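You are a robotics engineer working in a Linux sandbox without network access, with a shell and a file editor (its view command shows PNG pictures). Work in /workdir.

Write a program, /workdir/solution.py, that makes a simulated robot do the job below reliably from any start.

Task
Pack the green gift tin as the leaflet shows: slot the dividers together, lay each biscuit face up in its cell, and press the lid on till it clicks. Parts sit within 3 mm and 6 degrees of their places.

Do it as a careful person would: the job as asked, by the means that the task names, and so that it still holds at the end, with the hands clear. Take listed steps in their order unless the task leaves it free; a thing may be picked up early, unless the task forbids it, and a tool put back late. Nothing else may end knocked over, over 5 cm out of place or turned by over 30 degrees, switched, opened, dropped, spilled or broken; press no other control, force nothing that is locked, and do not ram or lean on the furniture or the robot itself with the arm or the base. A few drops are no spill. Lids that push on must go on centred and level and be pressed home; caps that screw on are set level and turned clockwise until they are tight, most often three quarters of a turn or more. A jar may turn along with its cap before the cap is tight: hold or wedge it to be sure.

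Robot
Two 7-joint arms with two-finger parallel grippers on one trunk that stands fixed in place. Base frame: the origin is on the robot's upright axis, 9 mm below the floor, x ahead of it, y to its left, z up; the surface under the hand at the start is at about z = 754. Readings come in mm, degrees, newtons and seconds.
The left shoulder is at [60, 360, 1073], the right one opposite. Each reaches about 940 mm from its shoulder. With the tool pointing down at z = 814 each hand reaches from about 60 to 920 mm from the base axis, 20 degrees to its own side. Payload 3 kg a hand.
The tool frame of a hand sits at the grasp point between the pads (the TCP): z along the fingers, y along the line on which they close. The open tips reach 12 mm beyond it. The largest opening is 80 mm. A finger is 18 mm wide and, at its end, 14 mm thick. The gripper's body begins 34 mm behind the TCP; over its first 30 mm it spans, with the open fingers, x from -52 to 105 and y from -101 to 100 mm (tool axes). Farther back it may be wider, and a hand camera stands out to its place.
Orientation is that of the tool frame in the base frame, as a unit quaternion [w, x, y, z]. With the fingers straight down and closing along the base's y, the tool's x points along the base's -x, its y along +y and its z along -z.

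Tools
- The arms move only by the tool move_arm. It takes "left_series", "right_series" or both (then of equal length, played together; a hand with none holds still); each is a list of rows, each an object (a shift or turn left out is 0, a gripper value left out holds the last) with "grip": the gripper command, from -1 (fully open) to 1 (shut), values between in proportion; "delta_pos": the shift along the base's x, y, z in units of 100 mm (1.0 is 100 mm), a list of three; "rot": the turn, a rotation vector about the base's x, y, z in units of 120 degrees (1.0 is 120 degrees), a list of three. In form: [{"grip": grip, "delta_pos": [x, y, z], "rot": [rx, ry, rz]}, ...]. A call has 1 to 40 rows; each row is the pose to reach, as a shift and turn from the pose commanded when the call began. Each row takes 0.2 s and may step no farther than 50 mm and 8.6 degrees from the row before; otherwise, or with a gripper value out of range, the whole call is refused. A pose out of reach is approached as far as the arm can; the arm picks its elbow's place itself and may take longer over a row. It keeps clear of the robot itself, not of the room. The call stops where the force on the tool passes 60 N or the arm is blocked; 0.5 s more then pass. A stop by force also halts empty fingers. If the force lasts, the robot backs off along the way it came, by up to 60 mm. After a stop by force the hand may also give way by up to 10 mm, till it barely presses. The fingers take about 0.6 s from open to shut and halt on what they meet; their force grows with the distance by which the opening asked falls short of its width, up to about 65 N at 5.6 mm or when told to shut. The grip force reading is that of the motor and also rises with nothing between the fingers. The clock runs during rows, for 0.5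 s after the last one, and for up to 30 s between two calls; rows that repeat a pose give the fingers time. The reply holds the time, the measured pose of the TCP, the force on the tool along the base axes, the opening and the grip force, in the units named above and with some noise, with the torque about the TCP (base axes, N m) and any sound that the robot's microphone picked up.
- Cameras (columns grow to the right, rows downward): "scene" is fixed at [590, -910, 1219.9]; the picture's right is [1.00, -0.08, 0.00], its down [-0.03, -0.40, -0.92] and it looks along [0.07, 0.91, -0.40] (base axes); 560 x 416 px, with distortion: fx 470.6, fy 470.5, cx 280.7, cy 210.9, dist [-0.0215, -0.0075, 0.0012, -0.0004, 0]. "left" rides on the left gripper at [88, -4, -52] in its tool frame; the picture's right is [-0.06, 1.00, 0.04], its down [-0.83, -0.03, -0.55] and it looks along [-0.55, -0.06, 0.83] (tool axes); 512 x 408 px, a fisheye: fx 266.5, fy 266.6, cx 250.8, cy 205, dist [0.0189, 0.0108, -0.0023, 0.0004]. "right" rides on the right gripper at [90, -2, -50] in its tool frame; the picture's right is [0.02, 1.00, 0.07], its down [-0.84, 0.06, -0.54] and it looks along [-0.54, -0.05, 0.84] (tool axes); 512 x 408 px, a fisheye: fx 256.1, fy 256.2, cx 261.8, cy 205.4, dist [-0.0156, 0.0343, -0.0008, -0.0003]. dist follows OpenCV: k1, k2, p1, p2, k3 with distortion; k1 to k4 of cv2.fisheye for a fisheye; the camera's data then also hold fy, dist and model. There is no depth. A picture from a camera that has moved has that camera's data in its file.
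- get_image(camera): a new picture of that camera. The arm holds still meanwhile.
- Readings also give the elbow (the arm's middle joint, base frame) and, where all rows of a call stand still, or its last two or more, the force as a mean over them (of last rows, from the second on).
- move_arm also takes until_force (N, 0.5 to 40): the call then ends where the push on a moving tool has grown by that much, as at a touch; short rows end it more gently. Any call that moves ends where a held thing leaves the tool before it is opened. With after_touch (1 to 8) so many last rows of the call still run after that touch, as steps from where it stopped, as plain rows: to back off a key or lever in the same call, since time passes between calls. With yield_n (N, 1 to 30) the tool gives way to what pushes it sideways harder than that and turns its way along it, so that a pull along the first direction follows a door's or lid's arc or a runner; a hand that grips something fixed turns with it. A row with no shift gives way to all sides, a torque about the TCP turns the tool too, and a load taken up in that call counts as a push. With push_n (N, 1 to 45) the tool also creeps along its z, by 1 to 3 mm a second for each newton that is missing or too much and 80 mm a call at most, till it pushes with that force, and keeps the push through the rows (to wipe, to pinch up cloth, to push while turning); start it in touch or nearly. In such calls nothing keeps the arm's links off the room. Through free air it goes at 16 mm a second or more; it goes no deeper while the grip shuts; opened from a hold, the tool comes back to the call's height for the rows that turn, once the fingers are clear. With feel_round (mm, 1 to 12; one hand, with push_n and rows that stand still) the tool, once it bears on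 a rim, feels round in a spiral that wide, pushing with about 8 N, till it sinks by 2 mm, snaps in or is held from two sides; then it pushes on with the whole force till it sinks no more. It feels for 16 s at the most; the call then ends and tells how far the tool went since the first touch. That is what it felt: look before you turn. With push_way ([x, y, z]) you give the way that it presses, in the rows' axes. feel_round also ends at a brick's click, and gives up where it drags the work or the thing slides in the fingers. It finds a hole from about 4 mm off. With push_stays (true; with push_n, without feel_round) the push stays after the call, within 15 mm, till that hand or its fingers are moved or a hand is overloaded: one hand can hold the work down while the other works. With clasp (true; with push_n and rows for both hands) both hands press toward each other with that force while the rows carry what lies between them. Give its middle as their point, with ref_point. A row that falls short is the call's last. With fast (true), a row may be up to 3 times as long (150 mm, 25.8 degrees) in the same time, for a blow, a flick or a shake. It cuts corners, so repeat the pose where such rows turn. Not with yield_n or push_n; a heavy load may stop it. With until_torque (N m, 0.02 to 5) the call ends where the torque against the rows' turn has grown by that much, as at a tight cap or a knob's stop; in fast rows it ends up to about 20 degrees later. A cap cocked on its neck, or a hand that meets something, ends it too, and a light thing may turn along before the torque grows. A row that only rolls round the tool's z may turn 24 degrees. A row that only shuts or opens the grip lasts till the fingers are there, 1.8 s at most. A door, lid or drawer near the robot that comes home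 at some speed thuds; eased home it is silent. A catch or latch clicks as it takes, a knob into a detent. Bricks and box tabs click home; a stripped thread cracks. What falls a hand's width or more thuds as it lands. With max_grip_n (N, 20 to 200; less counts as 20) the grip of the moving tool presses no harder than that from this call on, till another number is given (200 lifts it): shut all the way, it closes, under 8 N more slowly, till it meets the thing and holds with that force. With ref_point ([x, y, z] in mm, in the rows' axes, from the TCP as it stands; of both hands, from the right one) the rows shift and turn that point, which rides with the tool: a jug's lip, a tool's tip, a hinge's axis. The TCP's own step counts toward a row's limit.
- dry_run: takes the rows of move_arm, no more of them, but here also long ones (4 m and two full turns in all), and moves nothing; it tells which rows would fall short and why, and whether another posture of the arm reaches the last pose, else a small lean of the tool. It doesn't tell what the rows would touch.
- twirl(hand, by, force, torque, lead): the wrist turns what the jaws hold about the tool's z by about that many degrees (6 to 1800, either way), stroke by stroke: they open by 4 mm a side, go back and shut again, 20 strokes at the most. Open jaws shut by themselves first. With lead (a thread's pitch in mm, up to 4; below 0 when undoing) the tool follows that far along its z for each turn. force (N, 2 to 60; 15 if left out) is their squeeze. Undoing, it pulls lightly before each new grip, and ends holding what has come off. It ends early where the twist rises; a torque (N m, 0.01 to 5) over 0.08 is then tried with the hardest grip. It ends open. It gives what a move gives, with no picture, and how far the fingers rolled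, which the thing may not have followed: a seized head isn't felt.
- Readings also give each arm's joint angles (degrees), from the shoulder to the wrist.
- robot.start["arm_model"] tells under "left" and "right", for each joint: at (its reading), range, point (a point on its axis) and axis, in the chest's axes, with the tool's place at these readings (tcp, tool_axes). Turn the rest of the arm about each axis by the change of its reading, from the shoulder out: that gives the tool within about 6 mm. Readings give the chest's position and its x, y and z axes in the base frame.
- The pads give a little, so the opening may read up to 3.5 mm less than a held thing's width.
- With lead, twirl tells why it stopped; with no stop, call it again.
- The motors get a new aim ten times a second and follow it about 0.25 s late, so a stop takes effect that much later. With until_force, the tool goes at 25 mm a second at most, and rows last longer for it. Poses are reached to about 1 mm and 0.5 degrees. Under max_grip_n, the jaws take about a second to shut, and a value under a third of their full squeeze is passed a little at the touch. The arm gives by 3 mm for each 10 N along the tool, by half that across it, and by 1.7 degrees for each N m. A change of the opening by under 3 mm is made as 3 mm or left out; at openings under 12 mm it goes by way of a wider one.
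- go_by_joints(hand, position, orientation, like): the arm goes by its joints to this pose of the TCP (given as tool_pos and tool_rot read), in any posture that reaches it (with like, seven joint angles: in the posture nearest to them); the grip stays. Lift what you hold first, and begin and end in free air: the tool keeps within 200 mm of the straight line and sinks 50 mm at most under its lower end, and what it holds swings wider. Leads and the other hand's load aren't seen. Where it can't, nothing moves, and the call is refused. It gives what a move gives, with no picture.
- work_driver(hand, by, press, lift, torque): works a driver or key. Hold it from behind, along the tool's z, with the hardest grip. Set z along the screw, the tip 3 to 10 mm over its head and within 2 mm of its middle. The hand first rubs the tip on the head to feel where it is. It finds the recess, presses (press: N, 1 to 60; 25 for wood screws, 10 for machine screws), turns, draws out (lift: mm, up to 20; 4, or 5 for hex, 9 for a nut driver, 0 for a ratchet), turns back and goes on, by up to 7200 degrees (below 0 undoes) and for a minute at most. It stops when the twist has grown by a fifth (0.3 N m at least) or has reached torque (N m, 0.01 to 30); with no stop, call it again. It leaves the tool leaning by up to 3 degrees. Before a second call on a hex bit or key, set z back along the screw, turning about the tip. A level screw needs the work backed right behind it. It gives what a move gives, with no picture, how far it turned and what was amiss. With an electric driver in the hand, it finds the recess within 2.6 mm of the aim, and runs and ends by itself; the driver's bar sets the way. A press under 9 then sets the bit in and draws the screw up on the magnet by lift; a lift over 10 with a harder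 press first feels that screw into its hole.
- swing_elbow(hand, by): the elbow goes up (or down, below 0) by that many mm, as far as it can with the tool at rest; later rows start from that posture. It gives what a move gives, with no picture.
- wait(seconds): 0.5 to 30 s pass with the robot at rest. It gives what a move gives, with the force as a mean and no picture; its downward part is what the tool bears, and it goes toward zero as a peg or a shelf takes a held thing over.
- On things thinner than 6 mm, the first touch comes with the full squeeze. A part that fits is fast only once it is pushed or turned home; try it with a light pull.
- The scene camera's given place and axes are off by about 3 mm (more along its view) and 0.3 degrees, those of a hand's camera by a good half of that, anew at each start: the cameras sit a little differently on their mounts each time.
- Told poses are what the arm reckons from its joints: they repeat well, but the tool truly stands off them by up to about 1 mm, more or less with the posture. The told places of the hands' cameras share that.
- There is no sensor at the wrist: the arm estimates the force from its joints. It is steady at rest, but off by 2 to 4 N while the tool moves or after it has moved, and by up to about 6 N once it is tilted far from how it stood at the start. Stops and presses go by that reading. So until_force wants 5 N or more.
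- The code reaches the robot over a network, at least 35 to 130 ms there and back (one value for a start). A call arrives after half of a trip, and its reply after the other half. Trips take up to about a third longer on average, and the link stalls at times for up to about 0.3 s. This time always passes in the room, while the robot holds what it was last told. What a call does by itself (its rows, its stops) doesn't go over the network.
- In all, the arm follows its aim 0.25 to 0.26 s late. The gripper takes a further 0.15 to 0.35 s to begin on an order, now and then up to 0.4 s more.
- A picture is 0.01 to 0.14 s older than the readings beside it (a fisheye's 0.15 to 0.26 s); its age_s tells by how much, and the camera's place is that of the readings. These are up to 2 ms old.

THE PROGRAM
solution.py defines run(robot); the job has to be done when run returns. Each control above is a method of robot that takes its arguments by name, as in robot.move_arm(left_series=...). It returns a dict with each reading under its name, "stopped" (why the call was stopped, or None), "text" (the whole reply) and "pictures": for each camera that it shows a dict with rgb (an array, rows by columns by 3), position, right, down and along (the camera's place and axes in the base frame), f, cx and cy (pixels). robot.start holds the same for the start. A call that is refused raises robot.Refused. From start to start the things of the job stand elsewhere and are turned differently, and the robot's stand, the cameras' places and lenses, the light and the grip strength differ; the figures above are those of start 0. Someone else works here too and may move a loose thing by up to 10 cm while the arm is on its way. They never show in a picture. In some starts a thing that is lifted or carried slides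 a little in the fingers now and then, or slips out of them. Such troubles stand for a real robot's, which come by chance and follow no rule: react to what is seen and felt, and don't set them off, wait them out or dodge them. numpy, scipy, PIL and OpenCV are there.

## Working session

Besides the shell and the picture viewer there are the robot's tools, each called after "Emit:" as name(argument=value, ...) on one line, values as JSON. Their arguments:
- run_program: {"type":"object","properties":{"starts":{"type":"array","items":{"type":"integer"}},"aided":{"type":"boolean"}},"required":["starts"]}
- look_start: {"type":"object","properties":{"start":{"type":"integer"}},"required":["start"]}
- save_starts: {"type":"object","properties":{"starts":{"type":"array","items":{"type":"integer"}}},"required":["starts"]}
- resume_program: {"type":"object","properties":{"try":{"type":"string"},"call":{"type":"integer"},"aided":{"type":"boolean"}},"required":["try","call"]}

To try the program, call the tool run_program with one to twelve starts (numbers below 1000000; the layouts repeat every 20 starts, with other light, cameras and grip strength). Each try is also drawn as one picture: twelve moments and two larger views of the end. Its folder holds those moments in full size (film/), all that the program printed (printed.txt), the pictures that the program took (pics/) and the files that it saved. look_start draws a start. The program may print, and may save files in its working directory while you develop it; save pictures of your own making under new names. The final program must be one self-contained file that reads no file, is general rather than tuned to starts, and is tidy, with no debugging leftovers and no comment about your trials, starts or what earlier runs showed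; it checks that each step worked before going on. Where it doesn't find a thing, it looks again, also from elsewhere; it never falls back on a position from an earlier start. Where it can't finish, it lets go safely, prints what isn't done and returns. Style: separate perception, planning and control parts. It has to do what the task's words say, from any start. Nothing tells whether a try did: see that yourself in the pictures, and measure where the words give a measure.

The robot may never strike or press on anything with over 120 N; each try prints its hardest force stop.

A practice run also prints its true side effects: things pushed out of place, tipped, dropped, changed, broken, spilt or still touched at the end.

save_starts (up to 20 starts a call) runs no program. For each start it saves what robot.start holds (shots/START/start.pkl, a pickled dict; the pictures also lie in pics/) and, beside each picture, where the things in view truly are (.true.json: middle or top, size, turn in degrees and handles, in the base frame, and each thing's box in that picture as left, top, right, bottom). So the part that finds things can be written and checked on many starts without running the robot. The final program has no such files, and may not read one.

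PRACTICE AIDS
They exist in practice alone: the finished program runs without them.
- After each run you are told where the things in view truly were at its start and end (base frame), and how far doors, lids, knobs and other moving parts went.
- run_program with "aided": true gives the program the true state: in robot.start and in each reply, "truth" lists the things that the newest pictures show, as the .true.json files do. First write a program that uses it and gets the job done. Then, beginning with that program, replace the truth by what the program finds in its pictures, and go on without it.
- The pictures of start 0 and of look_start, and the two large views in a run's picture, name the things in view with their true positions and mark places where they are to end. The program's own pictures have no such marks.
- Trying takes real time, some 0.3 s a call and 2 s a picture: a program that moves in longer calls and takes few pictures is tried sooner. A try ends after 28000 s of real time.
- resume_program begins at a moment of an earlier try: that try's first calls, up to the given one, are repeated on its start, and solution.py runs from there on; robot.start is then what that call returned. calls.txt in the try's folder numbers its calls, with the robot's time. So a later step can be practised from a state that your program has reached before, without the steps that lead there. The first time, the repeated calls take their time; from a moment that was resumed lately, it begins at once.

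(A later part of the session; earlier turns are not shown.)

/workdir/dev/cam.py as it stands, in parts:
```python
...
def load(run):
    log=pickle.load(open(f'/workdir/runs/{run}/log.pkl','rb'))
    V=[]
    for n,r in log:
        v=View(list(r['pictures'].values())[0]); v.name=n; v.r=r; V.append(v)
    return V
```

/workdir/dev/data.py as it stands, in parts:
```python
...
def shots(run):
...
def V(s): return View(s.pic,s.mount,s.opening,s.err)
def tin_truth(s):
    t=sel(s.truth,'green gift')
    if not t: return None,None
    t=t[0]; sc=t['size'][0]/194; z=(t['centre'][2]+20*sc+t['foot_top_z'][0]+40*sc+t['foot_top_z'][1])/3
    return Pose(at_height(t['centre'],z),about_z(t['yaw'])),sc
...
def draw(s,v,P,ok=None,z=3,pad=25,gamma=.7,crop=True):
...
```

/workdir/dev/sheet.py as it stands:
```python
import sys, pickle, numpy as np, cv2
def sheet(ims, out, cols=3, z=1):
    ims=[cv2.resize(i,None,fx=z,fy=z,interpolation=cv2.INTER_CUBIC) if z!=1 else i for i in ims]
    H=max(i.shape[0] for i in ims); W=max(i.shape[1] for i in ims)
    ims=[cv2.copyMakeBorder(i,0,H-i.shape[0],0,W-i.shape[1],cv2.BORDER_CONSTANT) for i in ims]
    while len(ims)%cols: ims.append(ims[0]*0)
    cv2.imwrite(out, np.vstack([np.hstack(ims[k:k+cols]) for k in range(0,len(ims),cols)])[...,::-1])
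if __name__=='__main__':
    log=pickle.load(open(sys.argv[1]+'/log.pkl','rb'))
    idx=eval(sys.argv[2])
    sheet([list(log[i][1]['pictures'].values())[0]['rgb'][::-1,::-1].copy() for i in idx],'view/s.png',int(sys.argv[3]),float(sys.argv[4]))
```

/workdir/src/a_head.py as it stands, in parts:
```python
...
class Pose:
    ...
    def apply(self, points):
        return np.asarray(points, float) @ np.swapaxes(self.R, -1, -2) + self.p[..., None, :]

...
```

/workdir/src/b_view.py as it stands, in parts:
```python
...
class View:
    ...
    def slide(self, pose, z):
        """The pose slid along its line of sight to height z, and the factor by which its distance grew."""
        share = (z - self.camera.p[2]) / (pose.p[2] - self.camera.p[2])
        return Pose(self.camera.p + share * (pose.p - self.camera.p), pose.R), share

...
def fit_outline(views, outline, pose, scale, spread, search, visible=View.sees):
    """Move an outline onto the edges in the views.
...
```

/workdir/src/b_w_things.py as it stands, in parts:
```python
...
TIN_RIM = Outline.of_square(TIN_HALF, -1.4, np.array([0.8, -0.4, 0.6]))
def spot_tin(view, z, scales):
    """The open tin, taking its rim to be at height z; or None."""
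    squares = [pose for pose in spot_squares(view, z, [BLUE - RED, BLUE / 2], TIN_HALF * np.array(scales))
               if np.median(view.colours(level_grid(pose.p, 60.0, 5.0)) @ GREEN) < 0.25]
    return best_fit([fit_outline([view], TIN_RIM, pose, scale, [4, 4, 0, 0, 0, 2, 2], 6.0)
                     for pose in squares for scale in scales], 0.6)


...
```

```bash
cd /workdir && cat dev/data.py; echo ------; cat dev/rec.py; echo ------; cat build.sh; cat dev/c.py; ls runs | tail -60; df -h . | tail -1
```

```text
import pickle,glob,sys,os,numpy as np,cv2
sys.path.insert(0,'/workdir/dev')
from sheet import sheet
np.set_printoptions(precision=2,suppress=True,linewidth=200)
for f in sorted(glob.glob('/workdir/src/[a-d]_*.py')): exec(compile(open(f).read(),f,'exec'))
class Shot: pass
def shots(run):
    log=pickle.load(open(f'/workdir/runs/{run}/rec.pkl','rb')); out=[]
    for i,(n,kw,r,tag) in enumerate(log):
        if 'left_tool_pos' in r: last=r
        for cam,p in (r.get('pictures') or {}).items():
            if cam=='scene': continue
            s=Shot(); s.i=i; s.cam=cam; s.pic=p; s.stack=tag; s.tag=tag.split(':')[-1] if i else 'start'; s.truth=r.get('truth'); s.hand=None; s.opening=80; s.run=run
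            if cam!='scene':
                w,x,y,z=last[cam+'_tool_rot']; s.hand=Pose(np.array(last[cam+'_tool_pos'],float),Rotation.from_quat([x,y,z,w]).as_matrix()); s.opening=last[cam+'_grip_width']
            out.append(s)
    for cam in ('left','right'):
        ss=[s for s in out if s.cam==cam]; mount=ss[0].hand.inverse()*camera_pose(ss[0].pic)
        E=[find_mount_error(View(s.pic,mount,opening=s.opening)) for s in ss[:5] if s.opening>75]; E=[e for e in E if e is not None]
        for s in ss: s.mount=mount; s.err=np.median(E,0); s.errs=E
    return out
def V(s): return View(s.pic,s.mount,s.opening,s.err)
def tin_truth(s):
    t=sel(s.truth,'green gift')
    if not t: return None,None
    t=t[0]; sc=t['size'][0]/194; z=(t['centre'][2]+20*sc+t['foot_top_z'][0]+40*sc+t['foot_top_z'][1])/3
    return Pose(at_height(t['centre'],z),about_z(t['yaw'])),sc
RUNS=[os.path.basename(os.path.dirname(f)) for f in sorted(glob.glob('/workdir/runs/01[23]_*/rec.pkl'))]
def sel(T,n): return [t for t in T if n in t['name']]
def draw(s,v,P,ok=None,z=3,pad=25,gamma=.7,crop=True):
    uv=v.project(P); H,W=v.image.shape[:2]
    ins=(uv>0).all(1)&(uv<[W,H]).all(1)
    lo=np.clip(uv[ins].min(0)-pad,0,None).astype(int) if crop and ins.any() else np.array([0,0]); hi=(uv[ins].max(0)+pad).astype(int) if crop and ins.any() else [W,H]
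    im=cv2.resize((255*(s.pic['rgb'][lo[1]:hi[1],lo[0]:hi[0]]/255.)**gamma).astype(np.uint8),None,fx=z,fy=z,interpolation=cv2.INTER_CUBIC)
    for k,u in enumerate(uv):
        if ins[k]: cv2.circle(im,tuple(int(round(c)) for c in (u-lo+.5)*z-.5),1,(0,255,255) if ok is None or ok[k] else (255,0,0),-1)
    return im if s.cam=='scene' else im[::-1,::-1].copy()
------

# ---- development recorder (not part of the final program)
import pickle as _pickle, sys as _sys, time as _time
_run = run
class _Rec:
    def __init__(s, robot):
        s._r = robot; s.start = robot.start; s.Refused = robot.Refused; s.log = [('start', {}, robot.start, '')]; s.truth = {}
    def __getattr__(s, n):
        f = getattr(s._r, n)
        def call(**kw):
            fr = _sys._getframe(1); names = []
            while fr and fr.f_code.co_name not in ('run', 'attempt'): names.append(fr.f_code.co_name); fr = fr.f_back
            r = f(**kw); s.log.append((n, kw, r, '<'.join(names)))
            if r.get('stopped') or r.get('heard') or 'out of reach' in r.get('text', ''):
                note('!!', '<'.join(names[1:]), r.get('stopped'), r.get('heard'), [str(r[k])[:120] for k in r if 'reach' in k])
            return r
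        return call
NOTES = []
def note(*a):
    NOTES.append('[%d] ' % (len(REC.log) - 1) + ' '.join(str(np.round(x, 2)) if isinstance(x, (float, np.ndarray, np.floating)) else str(x) for x in a))
def _true(name, p):
    c = [t for t in REC.log[-1][2].get('truth') or [] if name in t['name']]
    return min(c, key=lambda t: length(t['centre'] - p)) if c else None
def _after(cls, name):
    def deco(g):
        f = getattr(cls, name)
        def w(self, *a, **k):
            r = f(self, *a, **k); g(self, r, *a, **k); return r
        setattr(cls, name, w)
    return deco
@_after(Packer, 'attempt')
def _(s, r, name, step): note('STEP', name, r, 't', [l[2]['time_s'] for l in REC.log if 'time_s' in l[2]][-1])
@_after(Packer, 'find_tin')
def _(s, r):
    t = _true('green gift', s.tin.p); note('tin', s.tin.p, s.tin.yaw, round(s.scale, 4), s.table, t and (t['centre'], t['yaw'], round(t['size'][0] / 194, 3), t['foot_top_z']))
@_after(Packer, 'prepare')
def _(s, r): note('prepared', s.tin.p, s.tin.yaw, len(s.cards), len(s.biscuits), len(s.tray_rim))
@_after(Packer, 'find_biscuits')
def _(s, r, near): note('biscuits', [(b.kind[0], *np.round(b.pose.p - s.table * UP).astype(int).tolist(), int(b.pose.lean)) for b in s.biscuits])
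@_after(Packer, 'is_seated')
def _(s, r, card, n): note('seated', r, card and (card_seat(s.tin, s.scale, n).inverse() * card).apply(np.array([[93., 0, 0], [-93, 0, 0]])).ravel())
@_after(Packer, 'inspect_cells')
def _(s, r):
    o = []
    for c, b in s.in_cells.items():
        d, a = misplacement(b, biscuit_seat(s.tin, s.scale, c)); o.append('%s%.1f/%.0f' % (b.kind[0], length(d), a))
        t, T = _true('biscuit', b.pose.p), _true('green gift', s.tin.p)
        if t and T:
            psi = wrap(T['yaw'], 90, s.tin.yaw); o[-1] += '(%.1f/%.0f)' % (flat_distance(t['centre'], biscuit_seat(Pose(np.array(T['centre']), about_z(psi)), T['size'][0] / 194, c).p), wrap(psi - t['yaw'], SYMMETRY[b.kind]))
    note('cells', *o)
@_after(Packer, 'view_lid')
def _(s, r, g): note('lid', *([r.pose.p - s.tin.p, wrap(r.pose.yaw - s.tin.yaw, 90), r.pose.lean, r.support] if r else [None]))
@_after(Arm, 'press')
def _(s, r, line, *a):
    L = []
    for l in REC.log[-2::-1]:
        if not l[3].startswith('_send<press'): break
        L.append('%.1f:%.0f' % (l[2][s.side + '_tool_pos'][2] - line.p[2], l[2][s.side + '_wrist_force'][2]))
    note('press', s.pose.p - line.p, *L[::-1])
@_after(Arm, 'cradle')
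def _(s, r, w): note('cradle', s.side, s.opening - w, s.squeeze, 'lean', s.pose.lean)
@_after(Arm, 'clamp')
def _(s, r, *a): note('clamp', s.side, s.opening, 'lean', s.pose.lean)
@_after(Arm, 'rub')
def _(s, r, *a): note('RUB', *a)
def run(robot):
    global REC
    REC = _Rec(robot); t = _time.process_time()
    try: _run(REC)
    finally:
        note('cpu', _time.process_time() - t)
        _pickle.dump(REC.log, open('rec.pkl', 'wb'))
        open('notes.txt', 'w').write('\n'.join(NOTES) + '\n')
------
#!/bin/bash
cd /workdir; cat src/[a-f]_*.py "$@" > solution.py; python3 -c "import solution" && wc -l solution.py
import pickle,sys,numpy as np
log=pickle.load(open(f'/workdir/runs/{sys.argv[1]}/rec.pkl','rb'))
for i in eval(sys.argv[2]):
    n,kw,r,tag=log[i]
    if n!='move_arm': print(i,n,tag); continue
    side='left' if 'left_series' in kw else 'right'; rows=kw[side+'_series']; g=rows[-1].get('grip')
    p=np.array(r[side+'_tool_pos']); T=[t for t in r.get('truth') or [] if 'bisc' in t['name']]
    t=min(T,key=lambda t:np.linalg.norm(t['centre']-p)) if T else None
    print(i,tag[6:40],len(rows),'ask',g and round(40*(1-g),2),p,r[side+'_wrist_force'],r[side+'_grip_width'],r[side+'_grasp_force'],r.get('heard'),t and (np.round(t['centre']-p,1),t['size']),r['time_s'])
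020_start200
020_start205
020_start210
020_start212
021_start109
021_start112
021_start116
021_start200
021_start212
022_start212
022_start6
023_start102
023_start107
023_start109
023_start112
023_start209
023_start212
023_start301
023_start312
023_start314
024_start200
024_start205
024_start212
024_start217
024_start218
024_start219
025_start112
026_start112
027_start112
028_start112
028_start119
028_start217
029_start112
029_start217
030_start112
030_start217
031_start102
031_start112
031_start200
031_start212
031_start217
032_start109
032_start112
032_start200
032_start212
032_start217
032_start314
033_start109
033_start112
033_start217
034_start109
035_start109
035_start112
036_start109
036_start112
037_start109
037_start112
037_start217
038_start109
038_start112
/dev/vda        252G  5.4G   76G   7% /
```

```bash
cd /workdir && for r in runs/024_*; do echo $r; grep -m3 -i "scale" $r/notes.txt; done; cat dev/ex20.py | head -80
```

```text
runs/024_start200
runs/024_start205
runs/024_start212
runs/024_start217
runs/024_start218
runs/024_start219

def run(robot):
    import pickle
    P=Packer(robot); A=P.arm=P.arms['right']; out=[]; rng=np.random.default_rng(int(robot.start['left_tool_pos'][0]*10))
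    P.go(hand_pose([660,-200,1070],0,-10)); T=robot.get_image(camera='right')['truth']
    B=sorted([t for t in T if 'bisc' in t['name']],key=lambda t:flat_distance(t['centre'],A.reach.shoulder))
    tin=[t for t in T+robot.start['truth'] if 'green gift' in t['name']][0]
    s=tin['size'][0]/194; w=45.5*s; P.table=tin['foot_top_z'][0]
    tinp=Pose(at_height(tin['centre'],tin['foot_top_z'][1]),about_z(tin['yaw']))
    for k,b in enumerate(B):
      try:
        top=at_height(b['centre'],b['foot_top_z'][1])
        def now():
            t=min([t for t in REC.log[-1][2]['truth'] if 'bisc' in t['name']],key=lambda t:flat_distance(t['centre'],top)); return Pose(at_height(t['centre'],top[2]),about_z(t['yaw']))
        opt=grasps(11*s,np.arange(0,360,22.5),[(0.,-10.,-18.)[k%3]])
        hs=now()*opt
        c=A.reach.cost(hs.raised(20))+crowding(hs,w+10,[at_height(o['centre'],o['foot_top_z'][1]) for o in B if o is not b],np.zeros((0,3)),tinp,s)
        if not np.isfinite(c.min()): continue
        g=opt[c.argmin()]; y0=now().yaw
        P.go((now()*g).raised(32),w+9)
        robot.get_image(camera='right')
        if flat_distance(now().p,top)>35 or abs(wrap(now().yaw-y0))>10: continue
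        A.heard=''
        for rep in range(4):
            q=now(); top=q.p; th=(0,7.5,-7.5,11.25)[rep]; pinch=rng.uniform(1.1,1.9)
            R=(q.spun(th)*g).R; a=np.radians(float(g.lean))
            lead=heading(bearing(-R[:,2] if a>.05 else R[:,0]*(-1)**rep))
            def at(depth,x):
                d=depth-9*np.sin(a); return Pose(q.p-d*UP+lead*(x-8.7/np.cos(a)-d*np.tan(a))-TIP*R[:,2],R)
            A._follow([at(-8,-9),at(5.5,-9)],8.,opening=w+5)
            A._send([A.aim]*2,w-pinch); seq=[(round(A.opening-w,1),A.squeeze)]
            for d,x in((5.5,-2.5),(8,-.5),(10.5,1.5),(13,3.5)):
                A._follow([at(d*s,x)],2.5); t=now(); seq.append((round(A.opening-w,1),A.squeeze,round(A.upward_force),round(float((t.p-q.p)@lead))))
                if A.heard: break
            res=None
            if not A.heard:
                def tr(): return min([t for t in REC.log[-1][2]['truth'] if 'bisc' in t['name']],key=lambda t:length(t['centre']-A.pose.p))
                t0=tr(); p0=A.pose.p; h=A.pose
                A._follow([h.raised(80),h.raised(80).moved([-60,150,0]).spun(30),h.raised(80),h.raised(15)],40.)
                t1=tr(); res=(np.round(np.array(t1['centre'])-t0['centre']-(A.pose.p-p0)).astype(int).tolist(),round(t1['yaw']-t0['yaw']),A.squeeze, round(t1['foot_top_z'][1]-t1['foot_top_z'][0]),round(float(wrap(t0['yaw']-q.yaw))))
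                A.lower(h.raised(1).moved(-3*lead))
            out.append((k,round(float(g.lean)),th,round(pinch,1),seq,A.heard,res))
            if A.heard or abs(res[0][2])>20: break
            A._send([A.aim]*2,w+6)
        A._send([A.aim]*2,w+9)
      except Exception as e: print(e); A.aim=A.pose
      pickle.dump(out,open('out.pkl','wb'))
_s=Arm._send
def _send(self,*a,**k):
    try: return _s(self,*a,**k)
    except Trouble: return 'left'
Arm._send=_send
```

```bash
cd /workdir && for r in runs/*; do [ -f $r/notes.txt ] && grep -H -m1 "\] tin" $r/notes.txt; done; python3 -c "
import pickle
log=pickle.load(open('runs/024_start212/rec.pkl','rb'))
for t in log[0][2]['truth']: print(t)
"
```

```text
runs/009_start18/notes.txt:[29] tin moved [-124.58   43.29    0.  ] [ -0.42  -1.29 -21.47] -90.0
runs/012_start100/notes.txt:[27] tin moved [-48.83  10.83   0.  ] [  0.83   0.17 -20.  ] -88.0
runs/012_start105/notes.txt:[27] tin moved [-80.63  21.44   0.  ] [ -0.37  -0.44 -21.47] 83.0
runs/013_start119/notes.txt:[27] tin moved [-36.21   9.82   0.  ] [  0.21   0.18 -19.35] 85.0
runs/014_start203/notes.txt:[11] tin [662.89 -46.75 790.16] 28.36 1.01 749.72 ([664.0, -46.0, 772.0], 29.0, 1.005, [751.0, 792.0])
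runs/014_start204/notes.txt:[11] tin [758.25 177.85 782.39] 26.32 1.06 740.16 ([758.0, 178.0, 762.0], 26.0, 1.052, [741.0, 783.0])
runs/020_start200/notes.txt:[11] tin [782.14  22.36 794.39] 2.27 0.99 754.73 ([783.0, 23.0, 774.0], -88.0, 1.0, [754.0, 794.0])
runs/020_start205/notes.txt:[23] tin [779.49 -52.93 782.33] -7.17 1.06 740.07 ([780.0, -53.0, 762.0], 83.0, 1.062, [741.0, 783.0])
runs/020_start210/notes.txt:[11] tin [759.82 106.49 776.12] -4.09 1.01 735.86 ([760.0, 107.0, 757.0], 86.0, 1.005, [737.0, 777.0])
runs/020_start212/notes.txt:[11] tin [697.87 231.17 773.07] -10.85 0.96 734.79 ([698.0, 232.0, 756.0], -101.0, 0.948, [737.0, 775.0])
runs/024_start200/notes.txt:[11] tin [782.14  22.29 794.64] 2.28 0.99 755.03 ([783.0, 23.0, 774.0], -88.0, 1.0, [754.0, 794.0])
runs/024_start205/notes.txt:[23] tin [779.69 -53.09 781.65] -7.14 1.06 739.31 ([780.0, -53.0, 762.0], 83.0, 1.062, [741.0, 783.0])
runs/024_start212/notes.txt:[11] tin [697.91 231.25 772.88] -10.86 0.96 734.57 ([698.0, 232.0, 756.0], -101.0, 0.948, [737.0, 775.0])
runs/024_start217/notes.txt:[11] tin [713.94 160.69 791.46] 0.77 0.99 751.87 ([714.0, 161.0, 772.0], -89.0, 0.99, [752.0, 792.0])
runs/024_start218/notes.txt:[12] tin [ 746.66 -183.07  795.3 ] 1.31 1.06 752.83 ([747.0, -183.0, 775.0], -89.0, 1.062, [754.0, 796.0])
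runs/024_start219/notes.txt:[97] tin [747.51 -27.28 774.56] -5.12 0.87 739.75 ([738.0, -37.0, 758.0], 85.0, 0.959, [739.0, 778.0])
{'name': 'green gift tin', 'centre': [698.0, 232.0, 756.0], 'size': [184.0, 184.0, 38.0], 'yaw': -101.0, 'tilt': 0, 'foot_top_z': [737.0, 775.0]}
{'name': 'card divider', 'centre': [441.0, 521.0, 757.0], 'size': [177.0, 2.0, 30.0], 'yaw': 88.0, 'tilt': 0, 'foot_top_z': [741.0, 772.0]}
{'name': 'card divider', 'centre': [472.0, 519.0, 757.0], 'size': [177.0, 2.0, 30.0], 'yaw': 88.0, 'tilt': 0, 'foot_top_z': [741.0, 772.0]}
{'name': 'card divider', 'centre': [504.0, 518.0, 757.0], 'size': [177.0, 2.0, 30.0], 'yaw': 88.0, 'tilt': 180, 'foot_top_z': [741.0, 772.0]}
{'name': 'card divider', 'centre': [535.0, 517.0, 757.0], 'size': [177.0, 2.0, 30.0], 'yaw': 88.0, 'tilt': 180, 'foot_top_z': [741.0, 772.0]}
{'name': 'chocolate sandwich biscuit', 'centre': [594.0, -53.0, 748.0], 'size': [44.0, 44.0, 15.0], 'yaw': -111.0, 'tilt': 0, 'foot_top_z': [741.0, 756.0]}
{'name': 'chocolate sandwich biscuit', 'centre': [564.0, -153.0, 748.0], 'size': [44.0, 44.0, 15.0], 'yaw': 99.0, 'tilt': 0, 'foot_top_z': [741.0, 756.0]}
{'name': 'chocolate sandwich biscuit', 'centre': [668.0, -226.0, 748.0], 'size': [44.0, 44.0, 15.0], 'yaw': 59.0, 'tilt': 0, 'foot_top_z': [741.0, 756.0]}
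{'name': 'chocolate sandwich biscuit', 'centre': [762.0, -121.0, 748.0], 'size': [44.0, 44.0, 15.0], 'yaw': -16.0, 'tilt': 0, 'foot_top_z': [741.0, 756.0]}
{'name': 'apricot sandwich biscuit', 'centre': [597.0, -198.0, 748.0], 'size': [44.0, 44.0, 14.0], 'yaw': 151.0, 'tilt': 0, 'foot_top_z': [741.0, 755.0]}
{'name': 'apricot sandwich biscuit', 'centre': [740.0, -38.0, 748.0], 'size': [44.0, 44.0, 14.0], 'yaw': 77.0, 'tilt': 0, 'foot_top_z': [741.0, 755.0]}
{'name': 'apricot sandwich biscuit', 'centre': [679.0, -152.0, 748.0], 'size': [44.0, 44.0, 14.0], 'yaw': 173.0, 'tilt': 0, 'foot_top_z': [741.0, 755.0]}
{'name': 'apricot sandwich biscuit', 'centre': [744.0, -209.0, 748.0], 'size': [44.0, 44.0, 14.0], 'yaw': -156.0, 'tilt': 0, 'foot_top_z': [741.0, 755.0]}
{'name': 'raspberry sandwich biscuit', 'centre': [653.0, -61.0, 748.0], 'size': [44.0, 44.0, 14.0], 'yaw': 80.0, 'tilt': 0, 'foot_top_z': [741.0, 755.0]}
{'name': 'gift tin lid', 'centre': [660.0, 513.0, 767.0], 'size': [191.0, 191.0, 34.0], 'yaw': 88.0, 'tilt': 0, 'foot_top_z': [750.0, 784.0], 'handles': [[660.0, 513.0, 777.0]]}
{'name': 'small baking tray', 'centre': [669.0, -128.0, 743.0], 'size': [297.0, 295.0, 12.0], 'yaw': -89.0, 'tilt': 0, 'foot_top_z': [737.0, 749.0]}
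```

```bash
cd /workdir && cat runs/024_start219/notes.txt | head -30; cat runs/024_start219/printed.txt | head; grep -n "!!" runs/024_start200/notes.txt | head; grep -n "!!" runs/024_start205/notes.txt | head
```

```text
[89] !! <genexpr><_follow<move<travel<go<look_at<find_tin<w None None ['row 3 (row 3: joint 1 at its end (1 is at the shoulder); short by 6.0 mm and 5.0 degrees)']
[90] !! <genexpr><_follow<move<travel<go<look_at<find_tin<w None None ['row 2 (row 2: joint 1 at its end (1 is at the shoulder); short by 5.0 mm and 6.0 degrees)']
[92] !! <genexpr><_follow<move<travel<go<look_at<find_tin<w None None ['row 1 (row 1: joint 1 at its end (1 is at the shoulder); short by 4.0 mm and 3.0 degrees)']
[93] !! <genexpr><_follow<move<travel<go<look_at<find_tin<w None None ['row 1 (row 1: joint 1 at its end (1 is at the shoulder); short by 4.0 mm and 3.0 degrees)']
[95] !! <genexpr><_follow<move<travel<go<look_at<find_tin<w None None ['row 3 (row 3: joint 1 at its end (1 is at the shoulder); short by 14.0 mm and 3.0 degrees)']
[96] !! <genexpr><_follow<move<travel<go<look_at<find_tin<w None None ['row 1 (row 1: joint 1 at its end (1 is at the shoulder); short by 11.0 mm and 3.0 degrees)']
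[97] tin [747.51 -27.28 774.56] -5.12 0.87 739.75 ([738.0, -37.0, 758.0], 85.0, 0.959, [739.0, 778.0])
[97] STEP find the tin True t 257.7
[106] biscuits [('c', 718, -381, 20, 1), ('c', 649, -452, 18, 0), ('a', 728, -490, 19, 4), ('r', 760, -300, 20, 1), ('a', 640, -371, 18, 0), ('a', 691, -299, 20, 1), ('a', 561, -442, 18, 2), ('c', 559, -350, 20, 3), ('c', 599, -275, 20, 0)]
[109] !! <genexpr><_follow<move<travel<go<pull_tin_in<prepare<w None None ['row 5 (row 5: joint 1 at its end (1 is at the shoulder); short by 5.0 mm and 4.0 degrees)']
[110] !! <genexpr><_follow<move<travel<go<pull_tin_in<prepare<w None None ['row 1 (row 1: joint 1 at its end (1 is at the shoulder); short by 3.0 mm and 2.0 degrees)']
[111] !! <genexpr><_follow<move<take<pull_tin_in<prepare<w None None ['row 2 (row 2: joint 1 at its end (1 is at the shoulder); short by 5.0 mm and 5.0 degrees)']
[112] !! <genexpr><_follow<lower<take<pull_tin_in<prepare<w None None ['row 3 (row 3: joint 1 at its end (1 is at the shoulder); short by 4.0 mm and 3.0 degrees)']
[113] STEP bring the tin within reach False t 288.7
[121] biscuits [('c', 718, -381, 19, 2), ('c', 649, -452, 18, 3), ('a', 729, -491, 17, 4), ('a', 640, -371, 17, 1), ('a', 691, -299, 17, 0), ('r', 761, -300, 16, 0), ('a', 561, -442, 17, 2), ('c', 558, -350, 17, 1), ('c', 599, -275, 19, 0)]
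[123] cells
[126] !! <genexpr><_follow<move<travel<go<pull_tin_in<take_stock<prepare<w None None ['row 4 (row 4: joint 1 at its end (1 is at the shoulder); short by 5.0 mm and 4.0 degrees)']
[127] !! <genexpr><_follow<move<travel<go<pull_tin_in<take_stock<prepare<w None None ['row 1 (row 1: joint 1 at its end (1 is at the shoulder); short by 3.0 mm and 2.0 degrees)']
[128] !! <genexpr><_follow<move<take<pull_tin_in<take_stock<prepare<w None None ['row 2 (row 2: joint 1 at its end (1 is at the shoulder); short by 4.0 mm and 5.0 degrees)']
[129] !! <genexpr><_follow<lower<take<pull_tin_in<take_stock<prepare<w None None ['row 2 (row 2: joint 1 at its end (1 is at the shoulder); short by 4.0 mm and 2.0 degrees)']
[130] STEP bring the tin within reach False t 320.3
[138] biscuits [('c', 649, -451, 22, 2), ('c', 717, -381, 21, 5), ('a', 728, -489, 21, 4), ('r', 759, -300, 21, 1), ('a', 640, -370, 20, 1), ('a', 690, -299, 21, 0), ('a', 561, -441, 19, 3), ('c', 559, -350, 22, 0), ('c', 600, -275, 23, 0)]
[140] cells
[143] !! <genexpr><_follow<move<travel<go<pull_tin_in<take_stock<prepare<w None None ['row 4 (row 4: joint 1 at its end (1 is at the shoulder); short by 4.0 mm and 4.0 degrees)']
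[144] !! <genexpr><_follow<move<travel<go<pull_tin_in<take_stock<prepare<w None None ['row 2 (row 2: joint 1 at its end (1 is at the shoulder); short by 6.0 mm and 5.0 degrees)']
[145] !! <genexpr><_follow<move<take<pull_tin_in<take_stock<prepare<w None None ['row 2 (row 2: joint 1 at its end (1 is at the shoulder); short by 4.0 mm and 5.0 degrees)']
[146] !! <genexpr><_follow<lower<take<pull_tin_in<take_stock<prepare<w None None ['row 2 (row 2: joint 1 at its end (1 is at the shoulder); short by 4.0 mm and 2.0 degrees)']
[147] STEP bring the tin within reach False t 351.5
[155] biscuits [('c', 717, -382, 19, 0), ('c', 649, -451, 20, 3), ('a', 728, -490, 19, 4), ('a', 640, -371, 18, 0), ('a', 691, -300, 19, 0), ('r', 760, -300, 19, 1), ('a', 561, -442, 18, 2), ('c', 558, -350, 19, 1), ('c', 599, -275, 20, 0)]
[157] cells
Could not bring the tin within reach: row 1 steps farther than a row can; nothing moved.
Could not bring the tin within reach: row 1 steps farther than a row can; nothing moved.
Could not bring the tin within reach: row 1 steps farther than a row can; nothing moved.
Could not bring the tin within reach: row 1 steps farther than a row can; nothing moved.
Not done: bring the tin within reach; slot in divider 1; slot in divider 2; slot in divider 3; slot in divider 4; lay the chocolate biscuit in cell (1, 1); lay the chocolate biscuit in cell (1, -1); lay the chocolate biscuit in cell (-1, 1); lay the chocolate biscuit in cell (-1, -1); lay the apricot biscuit in cell (1, 0); lay the apricot biscuit in cell (0, 1); lay the apricot biscuit in cell (0, -1); lay the apricot biscuit in cell (-1, 0); lay the raspberry biscuit in cell (0, 0); set the lid on; press the lid home.
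39:[241] !! open_to<cradle<w<fetch_biscuit<lay_biscuit stopped in row 3 (right hand): the held thing left the tool; the commanded pose is now the measured one crash []
58:[443] !! <genexpr><_follow<move<find_biscuits<w<lay_biscuit stopped in row 4 (left hand): the force on the tool passed its limit at 83 N (the readings are from after the stop); the commanded pose is now the measured one None []
61:[451] !! <genexpr><_follow<move<find_biscuits<w<lay_biscuit stopped in row 3 (left hand): the force on the tool passed its limit at 79 N (the readings are from after the stop); the commanded pose is now the measured one None []
64:[459] !! <genexpr><_follow<move<find_biscuits<w<lay_biscuit stopped in row 3 (left hand): the force on the tool passed its limit at 79 N (the readings are from after the stop); the commanded pose is now the measured one None []
31:[228] !! <genexpr><_follow<move<rub<w<centre_biscuit<lay_biscuit None crash []
36:[269] !! <genexpr><_follow<move<find_biscuits<w<lay_biscuit stopped in row 4 (left hand): the force on the tool passed its limit at 84 N (the readings are from after the stop); the commanded pose is now the measured one None []
39:[277] !! <genexpr><_follow<move<find_biscuits<w<lay_biscuit stopped in row 3 (left hand): the force on the tool passed its limit at 74 N (the readings are from after the stop); the commanded pose is now the measured one None []
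42:[285] !! <genexpr><_follow<move<find_biscuits<w<lay_biscuit stopped in row 3 (left hand): the force on the tool passed its limit at 75 N (the readings are from after the stop); the commanded pose is now the measured one None []
```

```bash
cd /workdir && cat > dev/t1.py <<'E'
exec(open('/workdir/dev/data.py').read())
S=shots('024_start219')
ims=[]
for s in S[:14]:
    print(s.i,s.cam,s.stack,s.hand.p,s.hand.yaw,s.hand.lean)
    ims.append(s.pic['rgb'])
import inspect; print(inspect.signature(sheet))
sheet(ims[2:14],'/tmp/a.png',4)
log=pickle.load(open('/workdir/runs/024_start200/rec.pkl','rb'))
for i in range(438,445):
    n,kw,r,tag=log[i]
    if 'left_tool_pos' in r: print(i,tag,r['left_tool_pos'],r['left_tool_rot'],r['left_elbow'],r['left_wrist_force'],r['left_joint angles'])
E
python3 dev/t1.py; ls runs/024_start200
```

```text
0 right  [ 542.  -390.8 1048.7] 0.0 0.0
0 left  [ 485.     5.  1087.8] -0.11459152082899493 0.0
3 left look<look_at<search<find_tin<w [ 680.8   30.  1078.1] -0.01100915649004719 11.022548191551357
5 left look<look_at<find_tin<w [688.4 -84.1 992.1] -132.0118893397991 18.915108003818403
7 left look<look_at<find_tin<w [753.  -22.8 902.8] 50.355913299456404 11.965272728250904
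9 left look<look_at<find_tin<w [762.1 -37.6 901.8] -29.481609013161425 8.257880027236073
11 left look<look_at<find_tin<w [744.7 -37.4 903. ] -109.31645319803238 12.174271795175944
14 right look<look_at<search<find_tin<w [ 726.4 -121.2 1072.2] -0.12502362358560504 10.908432952833277
16 right look<look_at<find_tin<w [ 768.  -102.2  985.6] -60.03466891803892 19.151544352663482
18 right look<look_at<find_tin<w [741.5  -3.9 898.4] -254.3681209672985 8.004576361116113
20 right look<look_at<find_tin<w [769.6 -18.  898.8] 26.07821186282034 7.926500362506496
22 right look<look_at<find_tin<w [759.9 -47.7 898.4] -54.108015219091435 7.740988437307371
25 left look<look_at<search<find_tin<w [ 720.7  200.2 1078.3] -0.021793185864297016 10.910240180353277
27 left look<look_at<find_tin<w [690.3 -78.5 991.9] -132.0118893397991 18.915108003818403
(ims, out, cols=3, z=1)
438 _send<<genexpr><_follow<move<let_go [719.6, 581.7, 1086.2] [-0.098, -0.002, 0.995, 0.0] [294.0, 475.9, 1268.9] [-0.8, -1.2, 0.3] [-35.4, 40.1, 30.0, 60.2, -20.7, 95.0, -9.3]
439 _send<<genexpr><_follow<move<travel<go<look_at<view_tin<inspect_cells<w<take_stock<lay_biscuit [725.4, -22.2, 952.3] [-0.091, 0.826, 0.538, 0.141] [341.2, 235.0, 1182.0] [-1.1, -1.3, 0.6] [13.8, 59.2, 41.4, 54.4, -53.3, 85.0, -63.8]
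441 _send<<genexpr><_follow<move<travel<go<look_at<search<find_biscuits<w<lay_biscuit [715.7, 583.9, 1087.4] [-0.063, 0.0, 0.998, 0.001] [272.9, 481.0, 1288.9] [0.1, -1.1, 1.4] [-40.0, 35.7, 32.7, 68.8, -19.9, 87.7, -9.2]
443 _send<<genexpr><_follow<move<find_biscuits<w<lay_biscuit [719.3, 623.1, 1085.0] [-0.055, -0.009, 0.998, 0.009] [281.2, 489.0, 1275.9] [-3.4, -6.1, 1.8] [-39.7, 38.4, 30.0, 64.0, -20.6, 87.9, -11.4]
444 _send<<genexpr><_follow<move<let_go [718.9, 622.9, 1085.3] [-0.056, -0.006, 0.998, 0.007] [281.1, 490.1, 1275.9] [-2.6, -4.4, 1.4] [-39.7, 38.5, 30.1, 63.8, -20.5, 88.2, -11.7]
calls.txt
film
film.png
notes.txt
pics
printed.txt
rec.pkl
solution.py
```

View /tmp/a.png

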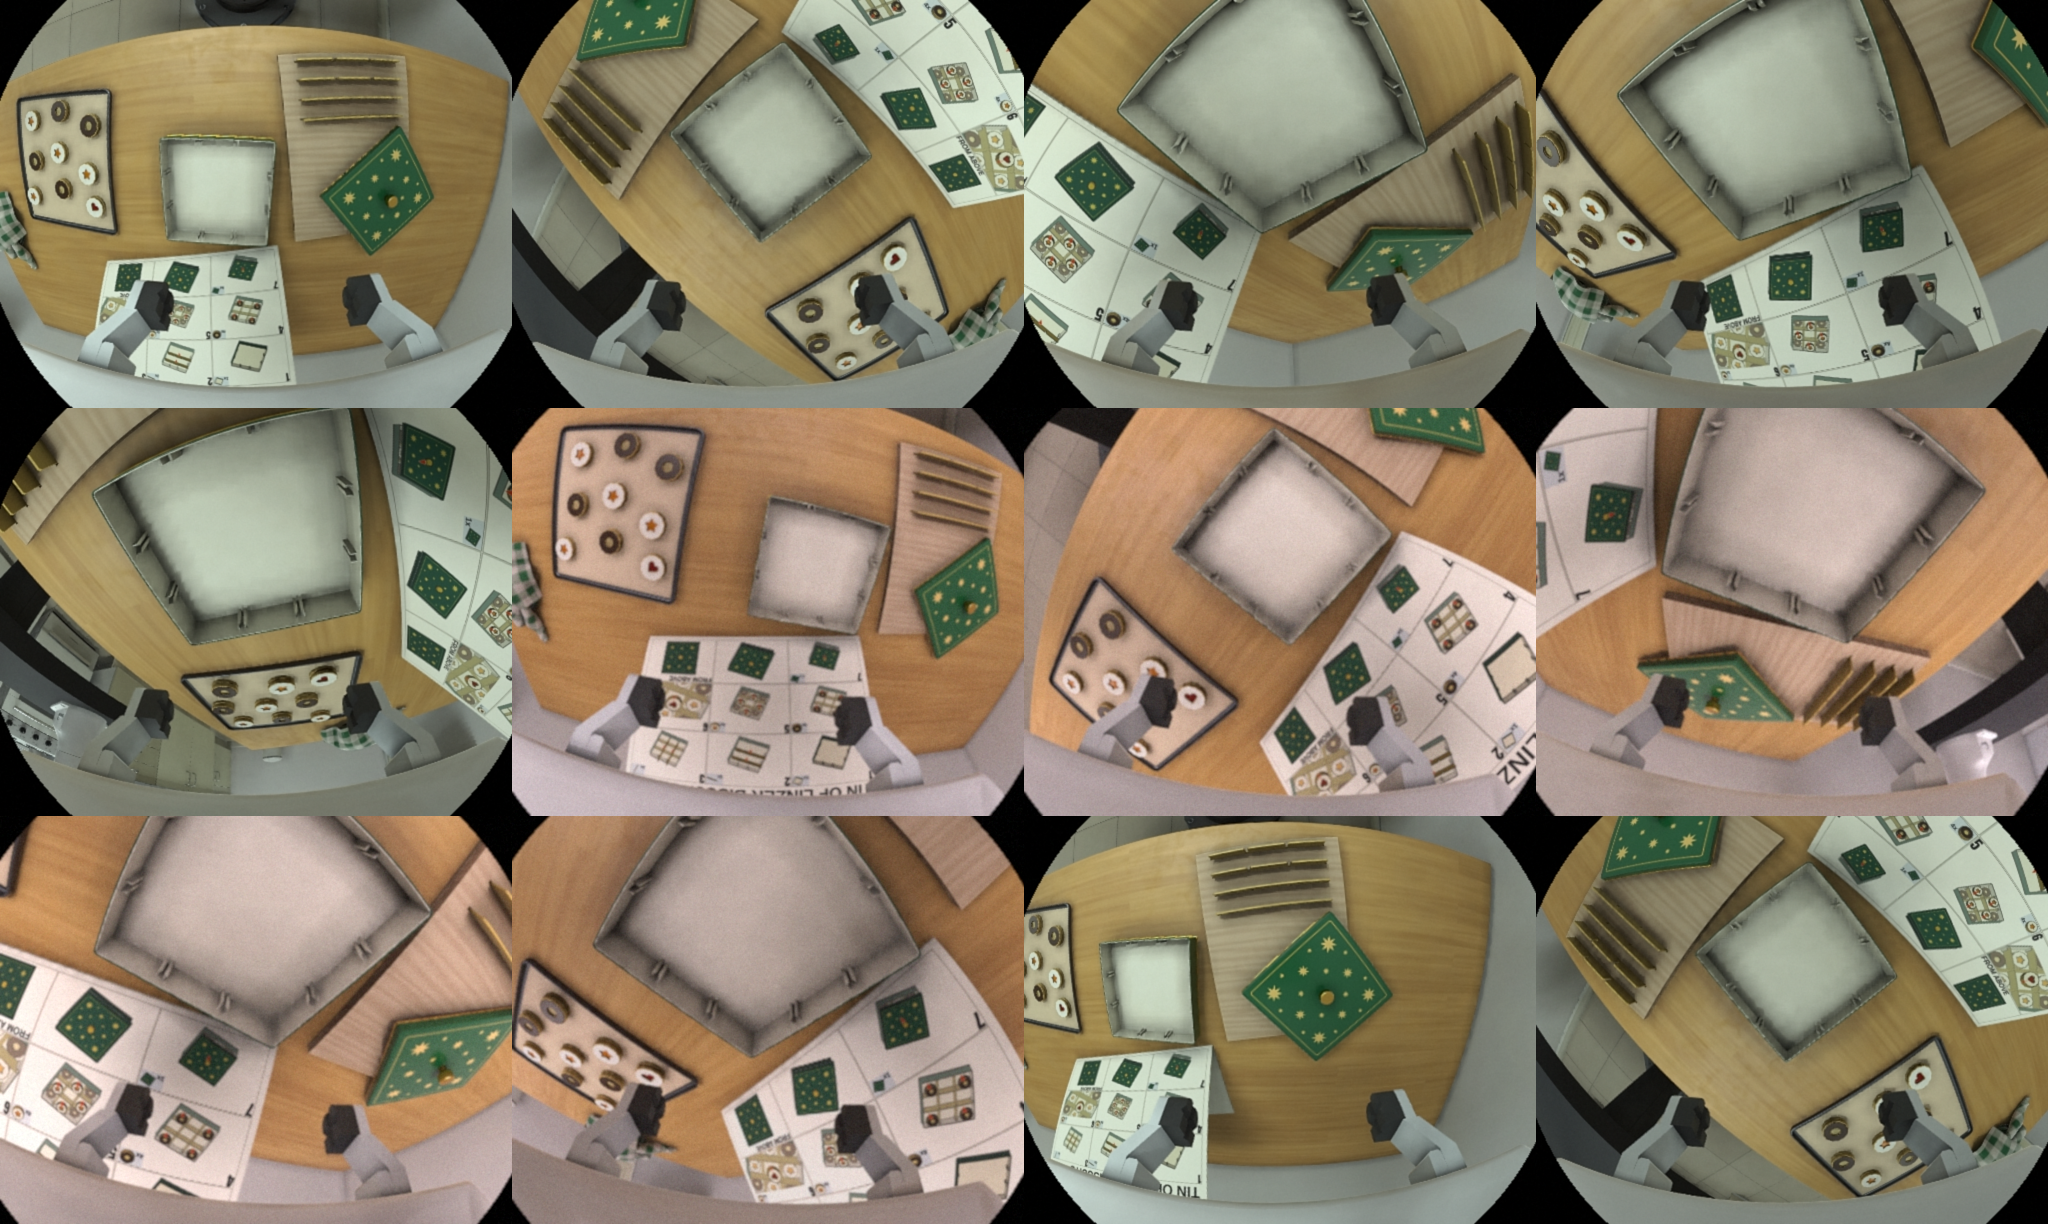

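```bash
cd /workdir && cat > dev/t1.py <<'E'
exec(open('/workdir/dev/data.py').read())
S={s.i:s for s in shots('024_start219')}
ims=[]
for ids in ((5,7,9,11),(16,18,20,22)):
    vs=[V(S[i]) for i in ids]; T,sc=tin_truth(S[ids[0]]); print('true',T.p,T.yaw,sc,S[ids[0]].err,S[ids[0]].errs)
    r=spot_tin(vs[0],748+40,np.arange(.86,1.15,.04)); print('rough',r.pose.p,r.scale,r.support)
    for rise in np.arange(-21,22,7):
        pose,share=vs[0].slide(r.pose,r.pose.p[2]+rise)
        f=fit_outline(vs,TIN_RIM,pose,share*r.scale,[5,5,8,0,0,3,4],6.); print(rise,f.pose.p,f.scale,f.support)
    f=fit_outline(vs,TIN_RIM,T,sc,[5,5,8,0,0,3,4],6.); print('from truth',f.pose.p,f.scale,f.support)
    ims+=[draw(S[ids[0]],vs[0],r.pose.apply(r.scale*TIN_RIM.points),z=2,crop=False)]
S2={s.i:s for s in shots('024_start200')}
ims.append(cv2.resize(S2[442].pic['rgb'][::-1,::-1],None,fx=2,fy=2))
log=pickle.load(open('/workdir/runs/024_start200/rec.pkl','rb'))
ims.append(cv2.resize(log[0][2]['pictures']['scene']['rgb'],None,fx=1.8,fy=1.8))
sheet(ims,'/tmp/a.png',2)
E
python3 dev/t1.py
```

```text
true [738.   -37.   777.51] 85.0 0.9587628865979382 [ 1.07  0.44 -2.73] [array([ 1.06,  0.46, -2.76]), array([ 1.08,  0.47, -2.76]), array([ 1.07,  0.44, -2.73]), array([ 1.08,  0.44, -2.73]), array([ 1.03,  0.42, -2.73])]
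rough [747.62 -29.35 788.  ] 0.831091004010201 0.8488372093023255
-21 [747.07 -29.13 777.33] 0.8659733572305547 0.6351145038167939
-14 [746.86 -29.31 777.32] 0.8680738399743941 0.6259541984732825
-7 [747.06 -29.14 777.33] 0.8660327596963743 0.6320610687022901
0 [747.1  -29.11 777.34] 0.8657006299348687 0.6351145038167939
7 [744.96 -29.84 795.44] 0.8192635070437576 0.4272863568215892
14 [744.26 -29.94 807.14] 0.7827481995091761 0.4181547619047619
21 [744.26 -29.93 807.2 ] 0.7824133622512986 0.41369047619047616
from truth [737.38 -37.13 777.56] 0.9586472921394156 0.9239302694136292
true [738.   -37.   777.51] 85.0 0.9587628865979382 [ 0.58 -2.57 -1.07] [array([ 0.59, -2.57, -1.07]), array([ 0.55, -2.56, -1.04]), array([ 0.58, -2.59, -1.07]), array([ 0.6 , -2.59, -1.06]), array([ 0.56, -2.56, -1.07])]
rough [746.94 -27.69 788.  ] 0.8270145189755421 0.8081395348837209
-21 [746.96 -28.46 776.06] 0.8712316161909281 0.6748768472906403
-14 [746.89 -28.56 776.07] 0.8720491530842452 0.6765188834154351
-7 [746.82 -28.61 776.08] 0.8726352735216794 0.6715927750410509
0 [746.82 -28.61 776.08] 0.8726189351145226 0.6715927750410509
7 [744.82 -29.8  799.26] 0.8125162375753415 0.35909822866344604
14 [744.12 -26.79 802.04] 0.8135450364700485 0.39807383627608345
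21 [744.12 -26.79 802.06] 0.8135177556377831 0.39646869983948635
from truth [737.13 -36.69 776.21] 0.9662854166282304 0.8940170940170941
```

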